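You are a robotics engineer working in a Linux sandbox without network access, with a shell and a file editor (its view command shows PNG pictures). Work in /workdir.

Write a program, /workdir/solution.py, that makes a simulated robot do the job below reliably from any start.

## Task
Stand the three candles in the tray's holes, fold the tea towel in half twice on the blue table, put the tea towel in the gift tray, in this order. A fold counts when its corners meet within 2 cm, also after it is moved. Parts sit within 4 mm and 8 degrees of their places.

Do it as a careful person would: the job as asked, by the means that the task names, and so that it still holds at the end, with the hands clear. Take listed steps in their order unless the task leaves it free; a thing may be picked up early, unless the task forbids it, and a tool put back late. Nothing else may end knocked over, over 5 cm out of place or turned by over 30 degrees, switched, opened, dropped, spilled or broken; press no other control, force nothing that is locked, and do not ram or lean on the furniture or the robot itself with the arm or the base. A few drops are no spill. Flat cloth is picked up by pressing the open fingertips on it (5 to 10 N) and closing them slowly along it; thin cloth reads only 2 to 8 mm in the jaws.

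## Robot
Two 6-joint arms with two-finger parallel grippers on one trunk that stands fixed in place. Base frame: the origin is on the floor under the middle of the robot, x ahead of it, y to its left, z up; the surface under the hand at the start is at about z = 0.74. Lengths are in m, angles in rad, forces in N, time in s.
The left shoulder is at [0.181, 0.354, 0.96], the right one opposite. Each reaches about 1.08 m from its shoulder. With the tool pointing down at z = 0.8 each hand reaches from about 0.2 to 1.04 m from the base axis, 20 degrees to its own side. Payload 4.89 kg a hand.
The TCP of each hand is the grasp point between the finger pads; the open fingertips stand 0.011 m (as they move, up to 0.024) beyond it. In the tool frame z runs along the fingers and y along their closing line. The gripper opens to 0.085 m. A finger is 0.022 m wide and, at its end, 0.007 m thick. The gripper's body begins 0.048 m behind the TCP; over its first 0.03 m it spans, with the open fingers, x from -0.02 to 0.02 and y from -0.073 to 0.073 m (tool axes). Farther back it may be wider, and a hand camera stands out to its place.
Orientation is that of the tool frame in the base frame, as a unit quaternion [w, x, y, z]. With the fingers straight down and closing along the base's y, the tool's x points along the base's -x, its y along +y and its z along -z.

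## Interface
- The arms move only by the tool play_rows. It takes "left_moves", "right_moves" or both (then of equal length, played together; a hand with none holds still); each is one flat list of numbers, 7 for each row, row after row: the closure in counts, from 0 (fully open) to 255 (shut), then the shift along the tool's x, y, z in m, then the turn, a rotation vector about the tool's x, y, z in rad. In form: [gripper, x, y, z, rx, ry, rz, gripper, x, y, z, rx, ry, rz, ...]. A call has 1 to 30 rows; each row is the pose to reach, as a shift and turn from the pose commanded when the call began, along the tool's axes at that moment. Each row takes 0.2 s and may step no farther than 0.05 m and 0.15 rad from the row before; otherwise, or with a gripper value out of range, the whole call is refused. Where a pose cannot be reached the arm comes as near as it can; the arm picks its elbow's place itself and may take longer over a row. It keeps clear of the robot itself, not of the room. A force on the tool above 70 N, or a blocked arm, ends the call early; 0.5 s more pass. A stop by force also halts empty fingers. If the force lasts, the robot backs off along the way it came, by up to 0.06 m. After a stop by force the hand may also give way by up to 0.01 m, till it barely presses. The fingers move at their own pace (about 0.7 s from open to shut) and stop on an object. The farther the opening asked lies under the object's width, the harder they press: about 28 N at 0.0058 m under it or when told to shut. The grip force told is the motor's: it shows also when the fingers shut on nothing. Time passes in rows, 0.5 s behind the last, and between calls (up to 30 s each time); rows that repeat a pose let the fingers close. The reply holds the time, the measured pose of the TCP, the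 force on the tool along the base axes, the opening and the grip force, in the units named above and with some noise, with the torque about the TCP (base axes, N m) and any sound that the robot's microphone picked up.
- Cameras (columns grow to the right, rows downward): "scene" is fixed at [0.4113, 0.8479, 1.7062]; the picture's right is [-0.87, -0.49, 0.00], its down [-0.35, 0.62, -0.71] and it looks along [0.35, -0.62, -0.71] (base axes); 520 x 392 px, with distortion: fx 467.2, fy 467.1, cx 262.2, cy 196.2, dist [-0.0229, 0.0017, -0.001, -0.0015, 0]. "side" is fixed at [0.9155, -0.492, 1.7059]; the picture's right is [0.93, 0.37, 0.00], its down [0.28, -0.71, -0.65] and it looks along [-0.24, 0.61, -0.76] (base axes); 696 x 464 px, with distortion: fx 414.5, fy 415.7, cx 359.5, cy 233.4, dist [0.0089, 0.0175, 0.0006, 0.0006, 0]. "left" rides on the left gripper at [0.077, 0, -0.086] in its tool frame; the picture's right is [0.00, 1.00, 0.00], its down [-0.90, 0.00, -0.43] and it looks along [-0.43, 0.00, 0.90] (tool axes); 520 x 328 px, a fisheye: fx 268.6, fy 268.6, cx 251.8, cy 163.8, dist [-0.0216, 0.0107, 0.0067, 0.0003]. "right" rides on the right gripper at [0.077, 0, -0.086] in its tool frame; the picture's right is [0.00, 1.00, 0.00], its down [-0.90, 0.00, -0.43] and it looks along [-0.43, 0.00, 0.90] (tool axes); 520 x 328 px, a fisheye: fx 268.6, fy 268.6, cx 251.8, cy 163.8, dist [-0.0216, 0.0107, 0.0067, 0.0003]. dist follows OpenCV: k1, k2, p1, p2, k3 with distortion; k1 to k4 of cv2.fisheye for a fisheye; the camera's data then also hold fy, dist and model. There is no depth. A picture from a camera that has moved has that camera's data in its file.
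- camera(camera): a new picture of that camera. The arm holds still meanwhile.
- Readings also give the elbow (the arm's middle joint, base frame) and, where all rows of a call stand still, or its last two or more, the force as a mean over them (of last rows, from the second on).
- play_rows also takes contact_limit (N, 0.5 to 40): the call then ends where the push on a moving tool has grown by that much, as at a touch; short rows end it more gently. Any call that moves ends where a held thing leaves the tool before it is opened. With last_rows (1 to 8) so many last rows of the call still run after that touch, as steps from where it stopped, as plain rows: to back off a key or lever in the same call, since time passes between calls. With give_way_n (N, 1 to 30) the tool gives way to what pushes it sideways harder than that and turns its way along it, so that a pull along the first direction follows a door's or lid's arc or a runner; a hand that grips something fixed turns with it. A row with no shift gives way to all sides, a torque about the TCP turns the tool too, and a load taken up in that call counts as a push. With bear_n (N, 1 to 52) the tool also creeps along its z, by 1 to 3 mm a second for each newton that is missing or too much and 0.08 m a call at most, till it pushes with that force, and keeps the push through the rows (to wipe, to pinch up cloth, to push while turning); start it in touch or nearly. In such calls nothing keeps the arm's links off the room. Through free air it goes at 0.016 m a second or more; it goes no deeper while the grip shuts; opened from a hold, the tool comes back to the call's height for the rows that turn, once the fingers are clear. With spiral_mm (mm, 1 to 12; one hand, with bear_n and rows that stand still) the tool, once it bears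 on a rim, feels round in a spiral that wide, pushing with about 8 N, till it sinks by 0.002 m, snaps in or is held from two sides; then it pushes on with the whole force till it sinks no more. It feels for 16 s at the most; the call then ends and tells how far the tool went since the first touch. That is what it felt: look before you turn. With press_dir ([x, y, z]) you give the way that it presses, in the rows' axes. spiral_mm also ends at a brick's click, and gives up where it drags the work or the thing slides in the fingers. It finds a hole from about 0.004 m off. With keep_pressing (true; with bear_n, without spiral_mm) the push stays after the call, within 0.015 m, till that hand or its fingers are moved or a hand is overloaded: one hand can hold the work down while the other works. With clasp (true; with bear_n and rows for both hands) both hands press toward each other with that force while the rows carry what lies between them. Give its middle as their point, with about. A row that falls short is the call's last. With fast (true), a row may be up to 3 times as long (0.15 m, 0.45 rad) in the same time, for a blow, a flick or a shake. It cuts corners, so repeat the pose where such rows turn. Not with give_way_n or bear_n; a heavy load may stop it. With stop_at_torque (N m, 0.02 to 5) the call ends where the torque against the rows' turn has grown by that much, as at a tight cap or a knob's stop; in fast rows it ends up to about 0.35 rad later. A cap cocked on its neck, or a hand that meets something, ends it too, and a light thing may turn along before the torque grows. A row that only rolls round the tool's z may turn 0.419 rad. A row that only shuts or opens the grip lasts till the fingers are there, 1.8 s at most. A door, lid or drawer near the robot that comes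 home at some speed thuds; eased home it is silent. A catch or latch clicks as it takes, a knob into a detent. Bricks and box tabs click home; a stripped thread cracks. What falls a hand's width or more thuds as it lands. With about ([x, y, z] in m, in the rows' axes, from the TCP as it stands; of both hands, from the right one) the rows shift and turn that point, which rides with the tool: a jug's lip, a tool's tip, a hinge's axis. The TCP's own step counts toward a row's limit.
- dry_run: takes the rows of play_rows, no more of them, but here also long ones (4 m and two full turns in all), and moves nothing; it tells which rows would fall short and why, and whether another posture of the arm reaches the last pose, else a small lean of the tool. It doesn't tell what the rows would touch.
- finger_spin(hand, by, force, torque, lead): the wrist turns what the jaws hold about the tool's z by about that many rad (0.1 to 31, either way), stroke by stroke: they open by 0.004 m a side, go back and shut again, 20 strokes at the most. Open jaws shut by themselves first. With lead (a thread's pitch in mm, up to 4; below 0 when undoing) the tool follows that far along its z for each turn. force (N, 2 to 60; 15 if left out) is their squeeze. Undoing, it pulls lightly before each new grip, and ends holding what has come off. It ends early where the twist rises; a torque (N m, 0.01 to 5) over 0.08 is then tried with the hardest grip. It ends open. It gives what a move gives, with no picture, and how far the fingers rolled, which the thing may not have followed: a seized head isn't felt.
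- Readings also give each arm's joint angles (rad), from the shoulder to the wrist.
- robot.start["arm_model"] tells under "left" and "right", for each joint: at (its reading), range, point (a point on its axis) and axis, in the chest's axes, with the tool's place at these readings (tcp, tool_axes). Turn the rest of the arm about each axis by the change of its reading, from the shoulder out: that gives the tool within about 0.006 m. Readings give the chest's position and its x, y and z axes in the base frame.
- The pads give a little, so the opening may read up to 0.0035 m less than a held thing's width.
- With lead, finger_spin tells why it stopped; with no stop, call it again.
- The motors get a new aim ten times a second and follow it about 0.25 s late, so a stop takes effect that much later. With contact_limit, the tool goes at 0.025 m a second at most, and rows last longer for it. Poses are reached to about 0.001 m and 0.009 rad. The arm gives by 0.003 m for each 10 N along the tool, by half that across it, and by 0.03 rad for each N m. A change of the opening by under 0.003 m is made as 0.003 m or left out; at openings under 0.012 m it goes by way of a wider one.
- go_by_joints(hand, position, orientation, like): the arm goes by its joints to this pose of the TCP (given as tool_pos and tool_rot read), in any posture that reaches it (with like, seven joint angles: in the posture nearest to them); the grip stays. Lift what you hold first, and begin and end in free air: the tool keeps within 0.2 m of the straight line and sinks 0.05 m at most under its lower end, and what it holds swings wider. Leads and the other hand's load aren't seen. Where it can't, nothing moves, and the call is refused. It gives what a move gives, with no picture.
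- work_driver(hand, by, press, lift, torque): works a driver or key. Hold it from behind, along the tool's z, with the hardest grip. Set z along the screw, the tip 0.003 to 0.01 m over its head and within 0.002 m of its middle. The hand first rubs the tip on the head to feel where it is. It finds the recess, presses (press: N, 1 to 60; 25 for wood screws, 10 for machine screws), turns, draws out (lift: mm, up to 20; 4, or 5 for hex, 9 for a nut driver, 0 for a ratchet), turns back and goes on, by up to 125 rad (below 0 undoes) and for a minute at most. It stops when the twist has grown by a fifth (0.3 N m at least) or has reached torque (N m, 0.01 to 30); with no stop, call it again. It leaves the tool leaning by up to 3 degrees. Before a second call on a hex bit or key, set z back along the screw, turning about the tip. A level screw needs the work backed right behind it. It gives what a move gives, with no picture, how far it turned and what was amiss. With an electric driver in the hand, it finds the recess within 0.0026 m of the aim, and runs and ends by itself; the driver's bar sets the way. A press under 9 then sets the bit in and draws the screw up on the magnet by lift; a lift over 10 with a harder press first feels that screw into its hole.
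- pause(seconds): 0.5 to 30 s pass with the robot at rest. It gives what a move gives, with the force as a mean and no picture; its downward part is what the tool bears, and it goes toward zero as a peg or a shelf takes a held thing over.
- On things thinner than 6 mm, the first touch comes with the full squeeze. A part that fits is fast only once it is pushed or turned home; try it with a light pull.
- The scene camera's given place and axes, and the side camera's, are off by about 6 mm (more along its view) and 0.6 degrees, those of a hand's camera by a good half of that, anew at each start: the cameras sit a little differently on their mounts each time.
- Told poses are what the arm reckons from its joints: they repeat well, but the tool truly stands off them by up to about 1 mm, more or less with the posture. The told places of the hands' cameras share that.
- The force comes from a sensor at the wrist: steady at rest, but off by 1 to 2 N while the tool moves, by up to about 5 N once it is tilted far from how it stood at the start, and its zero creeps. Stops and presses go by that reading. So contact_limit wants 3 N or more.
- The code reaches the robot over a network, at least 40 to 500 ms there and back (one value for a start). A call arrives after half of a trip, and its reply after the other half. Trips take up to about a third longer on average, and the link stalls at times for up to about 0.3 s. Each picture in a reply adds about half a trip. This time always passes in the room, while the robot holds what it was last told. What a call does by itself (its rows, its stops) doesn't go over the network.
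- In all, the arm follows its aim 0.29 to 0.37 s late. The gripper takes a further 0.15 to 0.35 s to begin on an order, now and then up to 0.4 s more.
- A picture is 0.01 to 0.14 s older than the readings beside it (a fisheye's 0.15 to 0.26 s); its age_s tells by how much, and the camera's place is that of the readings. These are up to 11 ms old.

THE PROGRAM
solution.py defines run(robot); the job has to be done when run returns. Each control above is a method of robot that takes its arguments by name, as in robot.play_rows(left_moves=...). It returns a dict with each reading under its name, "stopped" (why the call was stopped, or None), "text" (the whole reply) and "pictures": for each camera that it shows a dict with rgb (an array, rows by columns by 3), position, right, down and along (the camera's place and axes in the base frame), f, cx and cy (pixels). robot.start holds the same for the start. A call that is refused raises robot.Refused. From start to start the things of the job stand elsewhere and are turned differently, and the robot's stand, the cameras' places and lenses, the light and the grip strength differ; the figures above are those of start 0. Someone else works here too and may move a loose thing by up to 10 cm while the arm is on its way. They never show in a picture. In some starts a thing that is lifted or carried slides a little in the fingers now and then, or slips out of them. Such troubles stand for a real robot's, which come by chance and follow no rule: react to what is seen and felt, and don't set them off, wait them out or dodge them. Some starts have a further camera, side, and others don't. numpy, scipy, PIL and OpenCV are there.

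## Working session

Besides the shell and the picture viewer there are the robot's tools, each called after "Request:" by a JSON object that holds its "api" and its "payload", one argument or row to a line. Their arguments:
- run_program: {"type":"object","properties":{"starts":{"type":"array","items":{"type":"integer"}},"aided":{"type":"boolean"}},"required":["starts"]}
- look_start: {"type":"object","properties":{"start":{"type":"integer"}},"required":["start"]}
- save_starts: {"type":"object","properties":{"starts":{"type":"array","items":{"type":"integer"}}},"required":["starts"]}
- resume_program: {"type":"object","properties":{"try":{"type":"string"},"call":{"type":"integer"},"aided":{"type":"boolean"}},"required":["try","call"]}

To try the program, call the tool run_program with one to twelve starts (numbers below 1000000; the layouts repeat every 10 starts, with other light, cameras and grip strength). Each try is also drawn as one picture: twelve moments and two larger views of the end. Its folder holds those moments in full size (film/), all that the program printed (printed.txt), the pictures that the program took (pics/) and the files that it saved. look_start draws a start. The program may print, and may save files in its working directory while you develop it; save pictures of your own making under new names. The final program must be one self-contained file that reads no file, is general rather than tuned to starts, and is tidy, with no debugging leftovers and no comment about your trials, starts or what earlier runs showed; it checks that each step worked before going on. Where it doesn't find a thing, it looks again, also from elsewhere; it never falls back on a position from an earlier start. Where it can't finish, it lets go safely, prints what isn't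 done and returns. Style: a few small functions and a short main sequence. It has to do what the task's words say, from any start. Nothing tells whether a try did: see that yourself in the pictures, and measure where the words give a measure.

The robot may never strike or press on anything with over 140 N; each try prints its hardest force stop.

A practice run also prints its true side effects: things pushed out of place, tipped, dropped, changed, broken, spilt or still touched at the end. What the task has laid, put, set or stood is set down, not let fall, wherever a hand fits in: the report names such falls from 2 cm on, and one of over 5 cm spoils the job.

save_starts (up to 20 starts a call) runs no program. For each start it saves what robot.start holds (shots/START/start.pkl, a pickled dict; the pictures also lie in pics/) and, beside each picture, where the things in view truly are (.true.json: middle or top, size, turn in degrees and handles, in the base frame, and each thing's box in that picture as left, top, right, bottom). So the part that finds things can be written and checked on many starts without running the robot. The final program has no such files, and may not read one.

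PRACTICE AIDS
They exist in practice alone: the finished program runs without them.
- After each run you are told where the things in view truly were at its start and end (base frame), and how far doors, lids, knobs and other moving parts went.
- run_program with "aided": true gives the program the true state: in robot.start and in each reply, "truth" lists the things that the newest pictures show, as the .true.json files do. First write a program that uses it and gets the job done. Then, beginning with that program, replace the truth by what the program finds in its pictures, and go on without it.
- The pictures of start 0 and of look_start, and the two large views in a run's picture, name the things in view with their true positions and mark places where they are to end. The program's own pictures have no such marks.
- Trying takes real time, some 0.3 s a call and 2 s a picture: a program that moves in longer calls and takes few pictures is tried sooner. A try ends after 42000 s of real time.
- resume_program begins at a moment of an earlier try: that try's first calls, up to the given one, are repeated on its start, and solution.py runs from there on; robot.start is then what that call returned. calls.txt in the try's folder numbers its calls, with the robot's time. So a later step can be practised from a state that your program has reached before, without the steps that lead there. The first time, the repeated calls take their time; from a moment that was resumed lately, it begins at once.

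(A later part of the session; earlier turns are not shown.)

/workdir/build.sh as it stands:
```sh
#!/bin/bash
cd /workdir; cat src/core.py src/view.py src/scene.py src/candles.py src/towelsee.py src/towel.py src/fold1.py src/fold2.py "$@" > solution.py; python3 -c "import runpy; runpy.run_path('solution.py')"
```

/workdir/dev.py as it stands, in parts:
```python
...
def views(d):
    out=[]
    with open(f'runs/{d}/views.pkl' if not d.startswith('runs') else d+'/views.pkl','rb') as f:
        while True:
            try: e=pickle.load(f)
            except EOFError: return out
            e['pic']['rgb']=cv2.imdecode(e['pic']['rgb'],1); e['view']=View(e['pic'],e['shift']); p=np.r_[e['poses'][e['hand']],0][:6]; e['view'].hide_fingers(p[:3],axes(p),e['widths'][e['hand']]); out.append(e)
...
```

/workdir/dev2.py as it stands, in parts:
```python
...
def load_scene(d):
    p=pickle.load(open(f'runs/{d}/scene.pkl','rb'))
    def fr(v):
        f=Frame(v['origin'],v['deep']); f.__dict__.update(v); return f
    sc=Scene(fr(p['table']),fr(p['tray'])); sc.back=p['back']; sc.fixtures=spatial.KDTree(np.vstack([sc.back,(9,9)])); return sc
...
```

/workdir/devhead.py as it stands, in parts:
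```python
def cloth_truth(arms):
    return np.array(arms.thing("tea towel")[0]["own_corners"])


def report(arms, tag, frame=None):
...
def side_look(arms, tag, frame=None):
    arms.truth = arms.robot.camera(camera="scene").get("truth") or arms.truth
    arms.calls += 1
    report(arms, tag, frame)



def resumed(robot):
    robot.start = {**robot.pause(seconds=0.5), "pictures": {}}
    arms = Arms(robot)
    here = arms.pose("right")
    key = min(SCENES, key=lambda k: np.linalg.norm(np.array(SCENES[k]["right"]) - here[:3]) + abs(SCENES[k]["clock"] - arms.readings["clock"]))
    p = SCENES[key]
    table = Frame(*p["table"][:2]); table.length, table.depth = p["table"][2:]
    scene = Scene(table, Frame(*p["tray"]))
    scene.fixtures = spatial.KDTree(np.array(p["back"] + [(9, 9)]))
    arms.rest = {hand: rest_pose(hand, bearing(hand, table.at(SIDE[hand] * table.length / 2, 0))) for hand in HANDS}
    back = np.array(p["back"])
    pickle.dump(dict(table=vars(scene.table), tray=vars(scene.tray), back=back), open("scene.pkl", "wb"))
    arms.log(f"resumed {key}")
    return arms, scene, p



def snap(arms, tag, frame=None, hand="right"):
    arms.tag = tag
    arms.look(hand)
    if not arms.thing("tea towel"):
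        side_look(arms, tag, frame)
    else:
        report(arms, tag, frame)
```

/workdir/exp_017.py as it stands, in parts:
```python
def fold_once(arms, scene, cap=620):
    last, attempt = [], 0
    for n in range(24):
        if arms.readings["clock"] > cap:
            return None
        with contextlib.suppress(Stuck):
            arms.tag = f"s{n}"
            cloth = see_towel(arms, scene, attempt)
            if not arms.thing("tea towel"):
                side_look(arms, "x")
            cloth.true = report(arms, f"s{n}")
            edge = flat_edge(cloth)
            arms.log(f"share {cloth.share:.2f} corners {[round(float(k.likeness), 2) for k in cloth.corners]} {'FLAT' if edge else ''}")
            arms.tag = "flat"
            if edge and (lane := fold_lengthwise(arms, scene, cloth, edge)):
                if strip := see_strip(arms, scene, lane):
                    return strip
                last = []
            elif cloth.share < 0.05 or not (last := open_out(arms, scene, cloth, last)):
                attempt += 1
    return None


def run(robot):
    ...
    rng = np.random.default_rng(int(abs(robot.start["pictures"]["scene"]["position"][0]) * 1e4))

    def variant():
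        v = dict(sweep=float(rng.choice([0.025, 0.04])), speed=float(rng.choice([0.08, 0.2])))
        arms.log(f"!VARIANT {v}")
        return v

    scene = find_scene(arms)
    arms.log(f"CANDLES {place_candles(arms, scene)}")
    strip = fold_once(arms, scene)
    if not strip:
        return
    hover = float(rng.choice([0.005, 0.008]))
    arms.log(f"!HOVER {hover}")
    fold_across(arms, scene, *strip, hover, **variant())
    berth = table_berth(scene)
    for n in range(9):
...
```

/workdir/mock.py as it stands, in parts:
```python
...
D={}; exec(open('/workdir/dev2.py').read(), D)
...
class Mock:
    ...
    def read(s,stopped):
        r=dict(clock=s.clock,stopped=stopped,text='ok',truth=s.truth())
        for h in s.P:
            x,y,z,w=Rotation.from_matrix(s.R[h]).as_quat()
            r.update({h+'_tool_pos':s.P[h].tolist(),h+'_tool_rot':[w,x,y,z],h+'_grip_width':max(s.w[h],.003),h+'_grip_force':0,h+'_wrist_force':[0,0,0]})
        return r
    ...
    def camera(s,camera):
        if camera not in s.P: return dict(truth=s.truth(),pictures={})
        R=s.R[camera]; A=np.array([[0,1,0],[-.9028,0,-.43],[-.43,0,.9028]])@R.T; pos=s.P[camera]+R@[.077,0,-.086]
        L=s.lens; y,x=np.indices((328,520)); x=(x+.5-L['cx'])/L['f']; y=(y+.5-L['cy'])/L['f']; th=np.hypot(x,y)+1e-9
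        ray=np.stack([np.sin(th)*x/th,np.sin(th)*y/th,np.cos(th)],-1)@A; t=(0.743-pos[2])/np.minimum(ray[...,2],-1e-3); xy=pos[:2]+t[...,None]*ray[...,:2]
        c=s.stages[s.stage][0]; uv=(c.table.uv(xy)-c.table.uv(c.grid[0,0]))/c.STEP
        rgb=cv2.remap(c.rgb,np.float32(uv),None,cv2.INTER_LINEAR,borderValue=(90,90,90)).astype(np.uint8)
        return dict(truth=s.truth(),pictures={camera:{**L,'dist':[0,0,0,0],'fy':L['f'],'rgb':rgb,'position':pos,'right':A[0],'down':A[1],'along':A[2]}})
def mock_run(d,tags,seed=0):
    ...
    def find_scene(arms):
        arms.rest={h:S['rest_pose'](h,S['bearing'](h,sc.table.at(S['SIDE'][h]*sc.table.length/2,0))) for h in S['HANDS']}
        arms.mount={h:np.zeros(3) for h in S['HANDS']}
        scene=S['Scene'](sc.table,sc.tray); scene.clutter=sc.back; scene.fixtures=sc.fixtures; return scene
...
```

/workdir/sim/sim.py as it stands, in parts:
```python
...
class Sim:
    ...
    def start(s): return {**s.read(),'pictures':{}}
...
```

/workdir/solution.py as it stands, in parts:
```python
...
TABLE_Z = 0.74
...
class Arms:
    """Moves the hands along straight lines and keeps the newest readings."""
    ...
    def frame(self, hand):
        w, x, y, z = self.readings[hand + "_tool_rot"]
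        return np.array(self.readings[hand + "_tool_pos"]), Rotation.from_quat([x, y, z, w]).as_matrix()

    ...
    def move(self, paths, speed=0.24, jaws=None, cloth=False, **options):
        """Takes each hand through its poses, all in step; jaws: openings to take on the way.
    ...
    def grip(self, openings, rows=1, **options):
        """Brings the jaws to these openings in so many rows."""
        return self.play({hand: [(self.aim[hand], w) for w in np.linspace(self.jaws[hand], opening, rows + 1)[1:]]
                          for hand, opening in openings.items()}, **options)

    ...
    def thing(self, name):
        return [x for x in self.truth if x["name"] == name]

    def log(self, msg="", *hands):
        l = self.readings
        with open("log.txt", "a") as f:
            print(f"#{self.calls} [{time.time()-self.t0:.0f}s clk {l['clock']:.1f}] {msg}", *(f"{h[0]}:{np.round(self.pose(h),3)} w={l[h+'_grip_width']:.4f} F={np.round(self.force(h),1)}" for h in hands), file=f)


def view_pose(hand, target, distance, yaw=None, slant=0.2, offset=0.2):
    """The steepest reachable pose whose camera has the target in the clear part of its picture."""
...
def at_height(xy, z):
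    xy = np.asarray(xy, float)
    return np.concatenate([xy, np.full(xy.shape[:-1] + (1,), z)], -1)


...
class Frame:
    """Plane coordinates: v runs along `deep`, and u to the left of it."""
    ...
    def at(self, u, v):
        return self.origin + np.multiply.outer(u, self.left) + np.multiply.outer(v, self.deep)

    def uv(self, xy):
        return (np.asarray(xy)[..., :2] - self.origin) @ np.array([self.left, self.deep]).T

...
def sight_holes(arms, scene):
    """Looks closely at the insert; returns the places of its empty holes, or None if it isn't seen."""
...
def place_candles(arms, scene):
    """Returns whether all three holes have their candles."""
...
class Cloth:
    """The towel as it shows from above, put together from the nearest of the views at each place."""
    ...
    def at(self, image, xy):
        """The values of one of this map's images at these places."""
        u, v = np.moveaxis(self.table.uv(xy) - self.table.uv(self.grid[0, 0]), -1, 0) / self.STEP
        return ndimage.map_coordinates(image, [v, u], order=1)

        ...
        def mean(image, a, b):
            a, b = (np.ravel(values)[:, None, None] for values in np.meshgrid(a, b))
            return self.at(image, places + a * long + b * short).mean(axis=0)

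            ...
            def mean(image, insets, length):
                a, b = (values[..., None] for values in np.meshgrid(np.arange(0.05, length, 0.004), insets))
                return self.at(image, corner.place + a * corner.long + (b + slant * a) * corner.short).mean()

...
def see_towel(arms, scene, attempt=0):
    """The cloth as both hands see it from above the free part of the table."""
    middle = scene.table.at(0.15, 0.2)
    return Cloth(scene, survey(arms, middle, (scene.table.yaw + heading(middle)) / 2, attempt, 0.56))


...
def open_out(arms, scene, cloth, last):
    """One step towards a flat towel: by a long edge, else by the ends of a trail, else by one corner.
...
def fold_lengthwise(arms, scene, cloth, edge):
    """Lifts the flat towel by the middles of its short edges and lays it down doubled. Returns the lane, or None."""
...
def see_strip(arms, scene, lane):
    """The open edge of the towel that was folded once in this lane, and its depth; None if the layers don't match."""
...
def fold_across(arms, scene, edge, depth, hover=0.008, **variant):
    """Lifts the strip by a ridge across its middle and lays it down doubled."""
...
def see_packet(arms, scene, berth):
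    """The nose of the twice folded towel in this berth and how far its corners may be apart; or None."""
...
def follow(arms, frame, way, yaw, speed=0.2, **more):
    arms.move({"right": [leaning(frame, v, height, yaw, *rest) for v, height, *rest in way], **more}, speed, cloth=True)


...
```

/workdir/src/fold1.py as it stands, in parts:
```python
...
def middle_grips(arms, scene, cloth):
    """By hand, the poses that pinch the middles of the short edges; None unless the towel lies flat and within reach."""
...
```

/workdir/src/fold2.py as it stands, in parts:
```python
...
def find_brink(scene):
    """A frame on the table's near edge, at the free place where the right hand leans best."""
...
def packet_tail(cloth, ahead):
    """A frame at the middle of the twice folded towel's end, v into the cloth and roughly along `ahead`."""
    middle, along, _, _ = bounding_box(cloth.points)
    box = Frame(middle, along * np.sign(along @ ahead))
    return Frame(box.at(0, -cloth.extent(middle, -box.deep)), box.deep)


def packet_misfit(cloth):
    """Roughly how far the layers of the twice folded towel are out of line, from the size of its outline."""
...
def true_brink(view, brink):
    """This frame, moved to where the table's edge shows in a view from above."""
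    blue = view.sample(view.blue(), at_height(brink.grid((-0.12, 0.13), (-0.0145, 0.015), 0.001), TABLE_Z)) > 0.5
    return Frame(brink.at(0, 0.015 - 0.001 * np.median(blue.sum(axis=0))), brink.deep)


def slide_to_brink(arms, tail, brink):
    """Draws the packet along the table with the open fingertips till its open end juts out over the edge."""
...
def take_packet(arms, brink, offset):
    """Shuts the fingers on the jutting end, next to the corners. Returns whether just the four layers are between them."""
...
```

```bash
cd /workdir; cat > exp.py <<'EOF'


BACK = [(-0.3, 0.05, 0.45, 1), (-0.305, 0.1, 0.3, 1)]
WAYS = {
    "E1": ([(0, 0.03, 0.9, 1), (0.08, 0.2, 0.9, 0.7), (0.08, 0.31, 0.7, 0.3), (-0.04, 0.31, 0.5, 0.3)],
           [(-0.41, 0.31, 0.5, 0.3), (-0.41, 0.225, 0.5, 0.3), (-0.3, 0.19, 0.3, 0.5), (-0.2, 0.11, 0.1, 0.8), (-0.12, 0.04, 0, 1), (-0.095, 0.017, -0.1, 1)],
           [(-0.085, 0.03, -0.05, 1), (-0.085, 0.1, 0, 1)]),
    "E2": ([(0, 0.03, 0.9, 1), (0.12, 0.2, 0.9, 0.7), (0.14, 0.31, 0.9, 0.3)],
           [(-0.11, 0.31, 0.9, 0.3), (-0.055, 0.25, 0.9, 0.3), (-0.1, 0.215, 0.9, 0.4), (-0.16, 0.165, 0.9, 0.6), (-0.26, 0.06, 0.7, 1), (-0.287, 0.02, 0.45, 1)], BACK),
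    "E3": ([(0, 0.03, 0.9, 1), (0.08, 0.16, 0.4, 0.8), (0.12, 0.26, 0, 0.5), (0, 0.3, -0.6, 0.3)],
           [(-0.14, 0.31, 0, 0.3), (-0.05, 0.26, 0, 0.3), (-0.08, 0.215, 0, 0.3), (-0.135, 0.185, 0, 0.45), (-0.195, 0.13, 0.1, 0.7), (-0.26, 0.055, 0.3, 1), (-0.287, 0.02, 0.45, 1)], BACK),
}


def inspect(arms, scene, frame, v, tag):
    arms.tag = tag
    cloth = see_packet(arms, scene, frame, v)
    if not arms.thing("tea towel"):
        side_look(arms, "x")
    true = report(arms, tag, frame)
    misfit = packet_misfit(cloth)
    arms.log(f"MISFIT {1000 * misfit:.0f} {getattr(cloth, 'dev', cloth.share)}")
    return cloth, 9 if true is None or misfit > 1 else spatial.distance.pdist(true).max()


def trials(arms, scene, brink, side, plan, until, watch=False):
    ahead, name = brink.deep, "fold"
    for n, (next_name, offset) in enumerate(plan):
        cloth, apart = inspect(arms, scene, brink, 0.1, f"packet {name}")
        if apart > 0.045:
            return
        name, last = next_name, n == len(plan) - 1 or arms.readings["clock"] > until or apart > 0.028
        tail, edge = packet_tail(cloth, ahead), true_brink(cloth.views[0], brink)
        true_side = np.sign(tail.uv(cloth_truth(arms))[:, 0].mean())
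        arms.log(f"!VARIANT {name} {offset} side {side} {true_side} brink {1000 * brink.uv(edge.origin)[1]:.0f} {edge.origin}")
        slide_to_brink(arms, tail, edge)
        side_look(arms, "slid", edge)
        if last:
            arms.tag = "holes"
            sight_holes(arms, scene)
        offset *= true_side
        take_packet(arms, edge, offset)
        up, down, off = WAYS[name]
        berth, drop = (scene.tray, 0) if last else (Frame(edge.at(0, 0.37 if name == "E1" else 0.34), edge.deep), 0.004)
        follow(arms, edge, up, offset)
        if watch:
            arms.move({"left": [view_pose("left", at_height(edge.at(0, 0.05), TABLE_Z + 0.14), 0.48, edge.yaw - np.pi / 2, 1.15, 0.15)]}, cloth=True)
            snap(arms, "hang", edge, "left")
        follow(arms, berth, [(v, h - drop, lean, share) for v, h, lean, share in down], offset)
        arms.log("laid", "right")
        arms.grip({"right": 0.022})
        follow(arms, berth, off, offset, 0.1)
        if last:
            inspect(arms, scene, scene.tray, -0.21, f"tray {name}")
            arms.log(f"TRAY {[x.get('centre', x.get('top')) for x in arms.thing('gift tray')]} {scene.tray.origin}")
            return
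        ahead = -brink.deep if name == "E1" else brink.deep


def run(robot):
    if "SCENES" in globals():
        arms, scene, p = resumed(robot)
        brink = find_brink(scene)
        side = fold_across(arms, Frame(*p["edge"]), 0.174, brink)
        return trials(arms, scene, brink, side, [("E3", 0.055), ("E2", 0.055), ("E3", 0.055)], 999, True)
    arms = Arms(robot)
    rng = np.random.default_rng(int(abs(robot.start["pictures"]["scene"]["position"][0]) * 1e4))
    scene = find_scene(arms)
    arms.log(f"CANDLES {place_candles(arms, scene)}")
    brink, history, attempt = find_brink(scene), [[]], 0
    for n in range(30):
        if arms.readings["clock"] > 680:
            return
        with contextlib.suppress(Stuck):
            arms.tag = f"s{n}"
            cloth = see_towel(arms, scene, attempt)
            if not arms.thing("tea towel"):
                side_look(arms, "x")
            cloth.true = report(arms, f"s{n}")
            arms.log(f"share {cloth.share:.2f} corners {[round(float(k.likeness), 2) for k in cloth.corners]}")
            if poses := middle_grips(arms, scene, cloth):
                strip = see_strip(arms, scene, fold_lengthwise(arms, scene, poses))
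                if strip and (side := fold_across(arms, *strip, brink)):
                    plan = [(str(rng.choice(NAMES)), float(rng.choice([0.05, 0.063]))) for _ in range(4)]
                    trials(arms, scene, brink, side, plan, 660)
                history = [[]]
            else:
                history.append(open_out(arms, scene, cloth, history) if cloth.share > 0.05 else [])
                attempt += not history[-1]


NAMES = ["E3", "E3", "E2", "E1"]
EOF
cat > mock3.py <<'EOF'
"""Kinematic check of a resume experiment with a made-up packet frame."""
from mock import *
os.chdir('/workdir'); S={}; exec(open('solution.py').read(),S); d=sys.argv[1]
M={t:(c,tc) for t,c,tc,sc in D['maps'](d)}; os.makedirs('/tmp/mock',exist_ok=True); os.chdir('/tmp/mock')
for f in os.listdir('.'): os.remove(f)
robot=Mock(S,[M['strip']]); robot.clock=275; S['mount_error']=lambda *a:(0,0)
S['packet_tail']=lambda c,a:S['Frame']((0.62,-0.2),(1,0.03)); insp=S['inspect']; S['inspect']=lambda *a:(insp(*a)[0],0.01); S['sight_holes']=lambda *a:[]
S['run'](robot); print('clock',round(robot.clock),'gap',round(float(robot.gap),2),'bad',robot.bad)
EOF
./build.sh scenes.py devhead.py exp.py && python3 mock3.py 013_start76 && cut -c1-200 /tmp/mock/log.txt | grep -v '=='
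cat > t39.py <<'EOF'
exec(open('dev2.py').read())
for f in ('towel','fold1','fold2'): exec(open(f'src/{f}.py').read())
for d in sys.argv[1:]:
    sc=load_scene(d)
    for e in views(d):
        if e['tag'].startswith(('packet','tray')):
            c=Cloth(sc,[e['view']]); t=[x for x in e['truth'] or [] if x['name']=='tea towel']; m=packet_misfit(c)
            b=Frame(sc.table.at(sc.table.uv(e['view'].position)[0],0.01),sc.table.deep)
            print(d,e['tag'],f"{1000*m:.0f}",getattr(c,'dev',c.share),'true',t and round(1000*spatial.distance.pdist(t[0]['own_corners']).max()),np.round(true_brink(e['view'],b).origin,4))
EOF
python3 t39.py 021_start76 022_start76 023_start76 024_start76
```

```text
clock 411 gap 0.27 bad 0
#0 [0s clk 275.0] resumed 013_start76:122
#4 [0s clk 280.8] pinched 0.055 r:[ 0.769 -0.012  0.759 -0.01   0.     0.   ] w=0.0030 F=[0 0 0]
#9 [0s clk 287.2] clasped 0.04 r:[ 0.703 -0.011  0.772 -0.01   0.     0.   ] w=0.0030 F=[0 0 0]
#11 [0s clk 291.2] lifted r:[ 0.65  -0.197  1.045 -1.571  0.     0.   ] w=0.0030 F=[0 0 0]
#16 [1s clk 303.0] MISFIT inf 0.5024588851529084
#16 [1s clk 303.0] !VARIANT E3 0.055 side 1.0 1.0 brink 0 [ 0.59   -0.1975]
#24 [1s clk 316.4] TAKEN 0.055 r:[ 0.567 -0.142  0.761 -1.571  0.     0.9  ] w=0.0030 F=[0 0 0]
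#28 [1s clk 330.2] laid r:[ 0.632 -0.142  0.783 -1.571  0.     0.45 ] w=0.0030 F=[0 0 0]
#32 [1s clk 339.2] MISFIT inf 0.5024588851529084
#32 [1s clk 339.2] !VARIANT E2 0.055 side 1.0 1.0 brink 0 [ 0.59   -0.1975]
#40 [1s clk 352.6] TAKEN 0.055 r:[ 0.567 -0.142  0.761 -1.571  0.     0.9  ] w=0.0030 F=[0 0 0]
#44 [1s clk 364.4] laid r:[ 0.632 -0.142  0.783 -1.571  0.     0.45 ] w=0.0030 F=[0 0 0]
#48 [1s clk 373.4] MISFIT inf 0.5024588851529084
#48 [1s clk 373.4] !VARIANT E3 0.055 side 1.0 1.0 brink 0 [ 0.59   -0.1975]
#56 [1s clk 386.8] TAKEN 0.055 r:[ 0.567 -0.142  0.761 -1.571  0.     0.9  ] w=0.0030 F=[0 0 0]
#60 [1s clk 401.6] laid r:[ 0.657 -0.409  0.787 -1.571  0.     0.45 ] w=0.0030 F=[0 0 0]
#64 [1s clk 410.6] MISFIT 206 box 354 x 178 fill 0.938
#64 [1s clk 410.6] TRAY [] [ 0.955 -0.464]
021_start76 packet 0 box 218 x 176 fill 0.953 true 120 [ 0.605  -0.1032]
021_start76 tray inf 0.1973970127404561 true 56 [ 0.605  -0.4686]
022_start76 packet 6 box 254 x 180 fill 0.990 true 11 [ 0.578  -0.1231]
022_start76 packet 2 box 223 x 180 fill 0.967 true 10 [ 0.605  -0.1203]
022_start76 packet inf 0.197991719847206 true 110 [ 0.605  -0.1222]
022_start76 tray 10 box 246 x 184 fill 0.866 true 78 [ 0.605 -0.466]
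023_start76 packet 22 box 257 x 188 fill 0.948 true 19 [ 0.578  -0.1227]
023_start76 packet 18 box 260 x 174 fill 0.909 true 61 [ 0.578  -0.1229]
023_start76 packet 6 box 253 x 181 fill 0.935 true 96 [ 0.578  -0.1223]
023_start76 tray 1 box 241 x 179 fill 0.938 true 96 [ 0.605  -0.4659]
024_start76 packet 6 box 254 x 180 fill 0.986 true 9 [ 0.578  -0.1212]
024_start76 packet 16 box 257 x 185 fill 0.960 true 30 [ 0.579  -0.1228]
024_start76 tray 15 box 251 x 186 fill 0.940 true 16 [ 0.605 -0.467]
```

```bash
cd /workdir; ls; cat src/fold2.py; cat src/exp.py
```

```text
brief.py
build.sh
dev.py
dev2.py
devhead.py
exp.py
exp_013.py
exp_017.py
exp_m.py
exp_probe.py
exp_r1.py
exp_r2.py
exp_r3.py
exp_r4.py
exp_r5.py
exp_r6.py
exp_r7.py
exp_r8.py
fold2.py
kin_check.py
lg.sh
mkscenes.py
mock.py
mock2.py
mock3.py
mont.py
pics
rig.py
runs
scenes.py
shots
sim
solution.py
src
src_011
src_013
src_017
src_024
stages.py
start0
t1.py
t10.py
t11.py
t12.py
t13.py
t14.py
t15.py
t16.py
t17.py
t18.py
t19.py
t2.py
t20.py
t21.py
t22.py
t23.py
t24.py
t25.py
t26.py
t27.py
t28.py
t29.py
t3.py
t30.py
t31.py
t32.py
t33.py
t34.py
t35.py
t36.py
t37.py
t38.py
t39.py
t4.py
t5.py
t6.py
t7.py
t8.py
t9.py


PACKET_LENGTH, PACKET_WIDTH = TOWEL_LENGTH / 2, TOWEL_WIDTH / 2
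OVERHANG, CORNER_SIDE = 0.032, 0.055  # how far the packet juts out to be taken, and how far from its middle it is held

# Ways of the right hand's fingertips: v, height, lean towards v, and the share of the hand's offset to the side.
FOLD_WAY = [(0.05, 0.28, -0.6, 0), (-0.06, 0.29, -1.1, 0), (-0.06, 0.028, -1.1, 0), (0.02, 0.028, -1.1, 0),
            (0.1, 0.028, -1.1, 0), (0.205, 0.028, -0.55, 0), (0.255, 0.008, -0.3, 0)]
TAKE_WAY = [(-0.06, 0.13, 0.4, 1), (-0.07, -0.001, 0.9, 1), (-0.004, -0.001, 0.9, 1)]


def leaning(frame, u, v, height, lean):
    """The right hand's shut fingertips at this place, closing along v and pointing along it as the arm allows."""
    leans = sorted(np.arange(-22, 23) / 20, key=lambda other: abs(other - lean))
    poses = [tip_pose(frame.at(u, v), height, frame.yaw - np.pi / 2, 0, other) for other in leans]
    return next((pose for pose in poses if spare_reach("right", pose) > 0.01), poses[0])


def follow(arms, frame, way, offset=0.0, speed=0.15):
    arms.move({"right": [leaning(frame, share * offset, v, height, lean) for v, height, lean, share in way]}, speed, cloth=True)


def find_brink(scene):
    """A frame on the table's near edge, at the free place where the right hand leans best."""
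    def cost(brink):
        poses = [(leaning(brink, -share * CORNER_SIDE, v, height, lean), lean) for v, height, lean, share in FOLD_WAY + TAKE_WAY]
        return sum(abs(pose[5] - lean) + 3 * (spare_reach("right", pose) < 0.01) for pose, lean in poses)

    brinks = [Frame(scene.table.at(u, 0.01), scene.table.deep) for u in np.arange(-0.4, 0.41, 0.025)]
    return min(brinks, key=lambda brink: cost(brink) + 0.1 * distance_to("right", brink.origin)
               - 100 * min(free_margin(scene, brink.grid((-0.1, 0.11), (0, 0.31), 0.1)).min(), 0))


def raise_ridge(arms, xy, direction):
    """Pinches the first crease at xy and lets go: a ridge of both layers stays standing in this direction."""
    pose = crease_grip("right", xy, direction)
    pinch(arms, {"right": pose}, 0.055)
    arms.move({"right": [raised(pose, pose[2] + 0.008)] * 2}, cloth=True)
    arms.grip({"right": 0.04})
    arms.move({"right": [raised(pose, pose[2] + 0.045)]})


def clasp(arms, pose, opening=0.04):
    """Shuts the fingers on a ridge that stands under this pose, without touching the cloth beside it."""
    def at(width):
        return raised(pose, pose[2] - finger_retreat(width))

    arms.move({"right": [raised(pose, arms.aim["right"][2]), at(opening)]}, jaws={"right": opening})
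    arms.play({"right": [(at(share * opening), max(share - 0.3, 0) * opening) for share in (1, 0.65, 0.3, 0, 0)]})
    arms.log(f"clasped {opening}", "right")  # dev


def fold_across(arms, edge, depth, brink):
    """Lifts the strip by a ridge across its middle and draws it over the brink, which lays it down doubled.
    Returns on which side its corners then lie (1: left, -1: right), or None if the fingers missed the ridge."""
    raise_ridge(arms, edge.at(0, depth - 0.018), edge.deep)
    pose = reach_tip("right", edge.at(0, depth / 2 + 0.003), 0.006, arms.aim["right"][3], roll=0)
    clasp(arms, pose)
    snap(arms, "clasp", edge)  # dev
    if arms.width("right") < 0.0015:
        release(arms, {"right": (0, 0)})
        return None
    lift(arms, {"right": brink.at(0, 0.06)}, 0.28, {"right": brink.yaw - np.pi / 2})
    follow(arms, brink, FOLD_WAY, speed=0.2)
    release(arms, {"right": 0.004 * brink.deep}, 0.03)
    return np.sign(towards(pose[3]) @ edge.deep)


def see_packet(arms, scene, frame, v):
    """The towel as it shows from straight above this place."""
    return Cloth(scene, look_at(arms, {"right": at_height(frame.at(0, v), TABLE_Z)}, 0.36, frame.yaw, 0.0, 0.2))


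def packet_tail(cloth, ahead):
    """A frame at the middle of the twice folded towel's end, v into the cloth and roughly along `ahead`."""
    middle, along, _, _ = bounding_box(cloth.points)
    box = Frame(middle, along * np.sign(along @ ahead))
    return Frame(box.at(0, -cloth.extent(middle, -box.deep)), box.deep)


def packet_misfit(cloth):
    """Roughly how far the layers of the twice folded towel are out of line, from the size of its outline."""
    if not 0.2 < cloth.share < 0.34:
        return np.inf
    _, _, length, width = bounding_box(cloth.points)
    cloth.dev = f"box {1000 * length:.0f} x {1000 * width:.0f} fill {len(cloth.points) * cloth.STEP ** 2 / length / width:.3f}"  # dev
    return 2 * np.hypot(max(length - PACKET_LENGTH - 0.004, 0), max(width - PACKET_WIDTH - 0.002, 0))


def true_brink(view, brink):
    """This frame, moved to where the table's edge shows in a view from above."""
    blue = view.sample(view.blue(), at_height(brink.grid((-0.12, 0.13), (-0.0145, 0.015), 0.001), TABLE_Z)) > 0.5
    return Frame(brink.at(0, 0.015 - 0.001 * np.median(blue.sum(axis=0))), brink.deep)


def slide_to_brink(arms, tail, brink):
    """Draws the packet along the table with the open fingertips till its open end juts out over the edge."""
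    yaw = brink.yaw - np.pi / 2
    press_on(arms, {"right": tip_pose(tail.at(0, 0.135), 0.004 - finger_retreat(0.08), yaw + wrap(tail.yaw - brink.yaw))}, 0.08)
    end = pose_at((*brink.at(0, 0.135 - OVERHANG), arms.aim["right"][2]), yaw)
    arms.move({"right": [np.r_[arms.aim["right"][:3], end[3:]], end, end]}, 0.1)
    arms.move({"right": [raised(end, end[2] + 0.07)]})


def take_packet(arms, brink, offset):
    """Shuts the fingers on the jutting end, next to the corners. Returns whether just the four layers are between them."""
    v, height, lean, _ = TAKE_WAY[0]
    go(arms, {"right": leaning(brink, offset, v, height, lean)})
    follow(arms, brink, TAKE_WAY[1:], offset, 0.2)
    arms.grip({"right": 0}, 5)
    arms.log(f"TAKEN {offset:.3f}", "right")  # dev
    return 0.003 < arms.width("right") < 0.005cat: src/exp.py: No such file or directory
```

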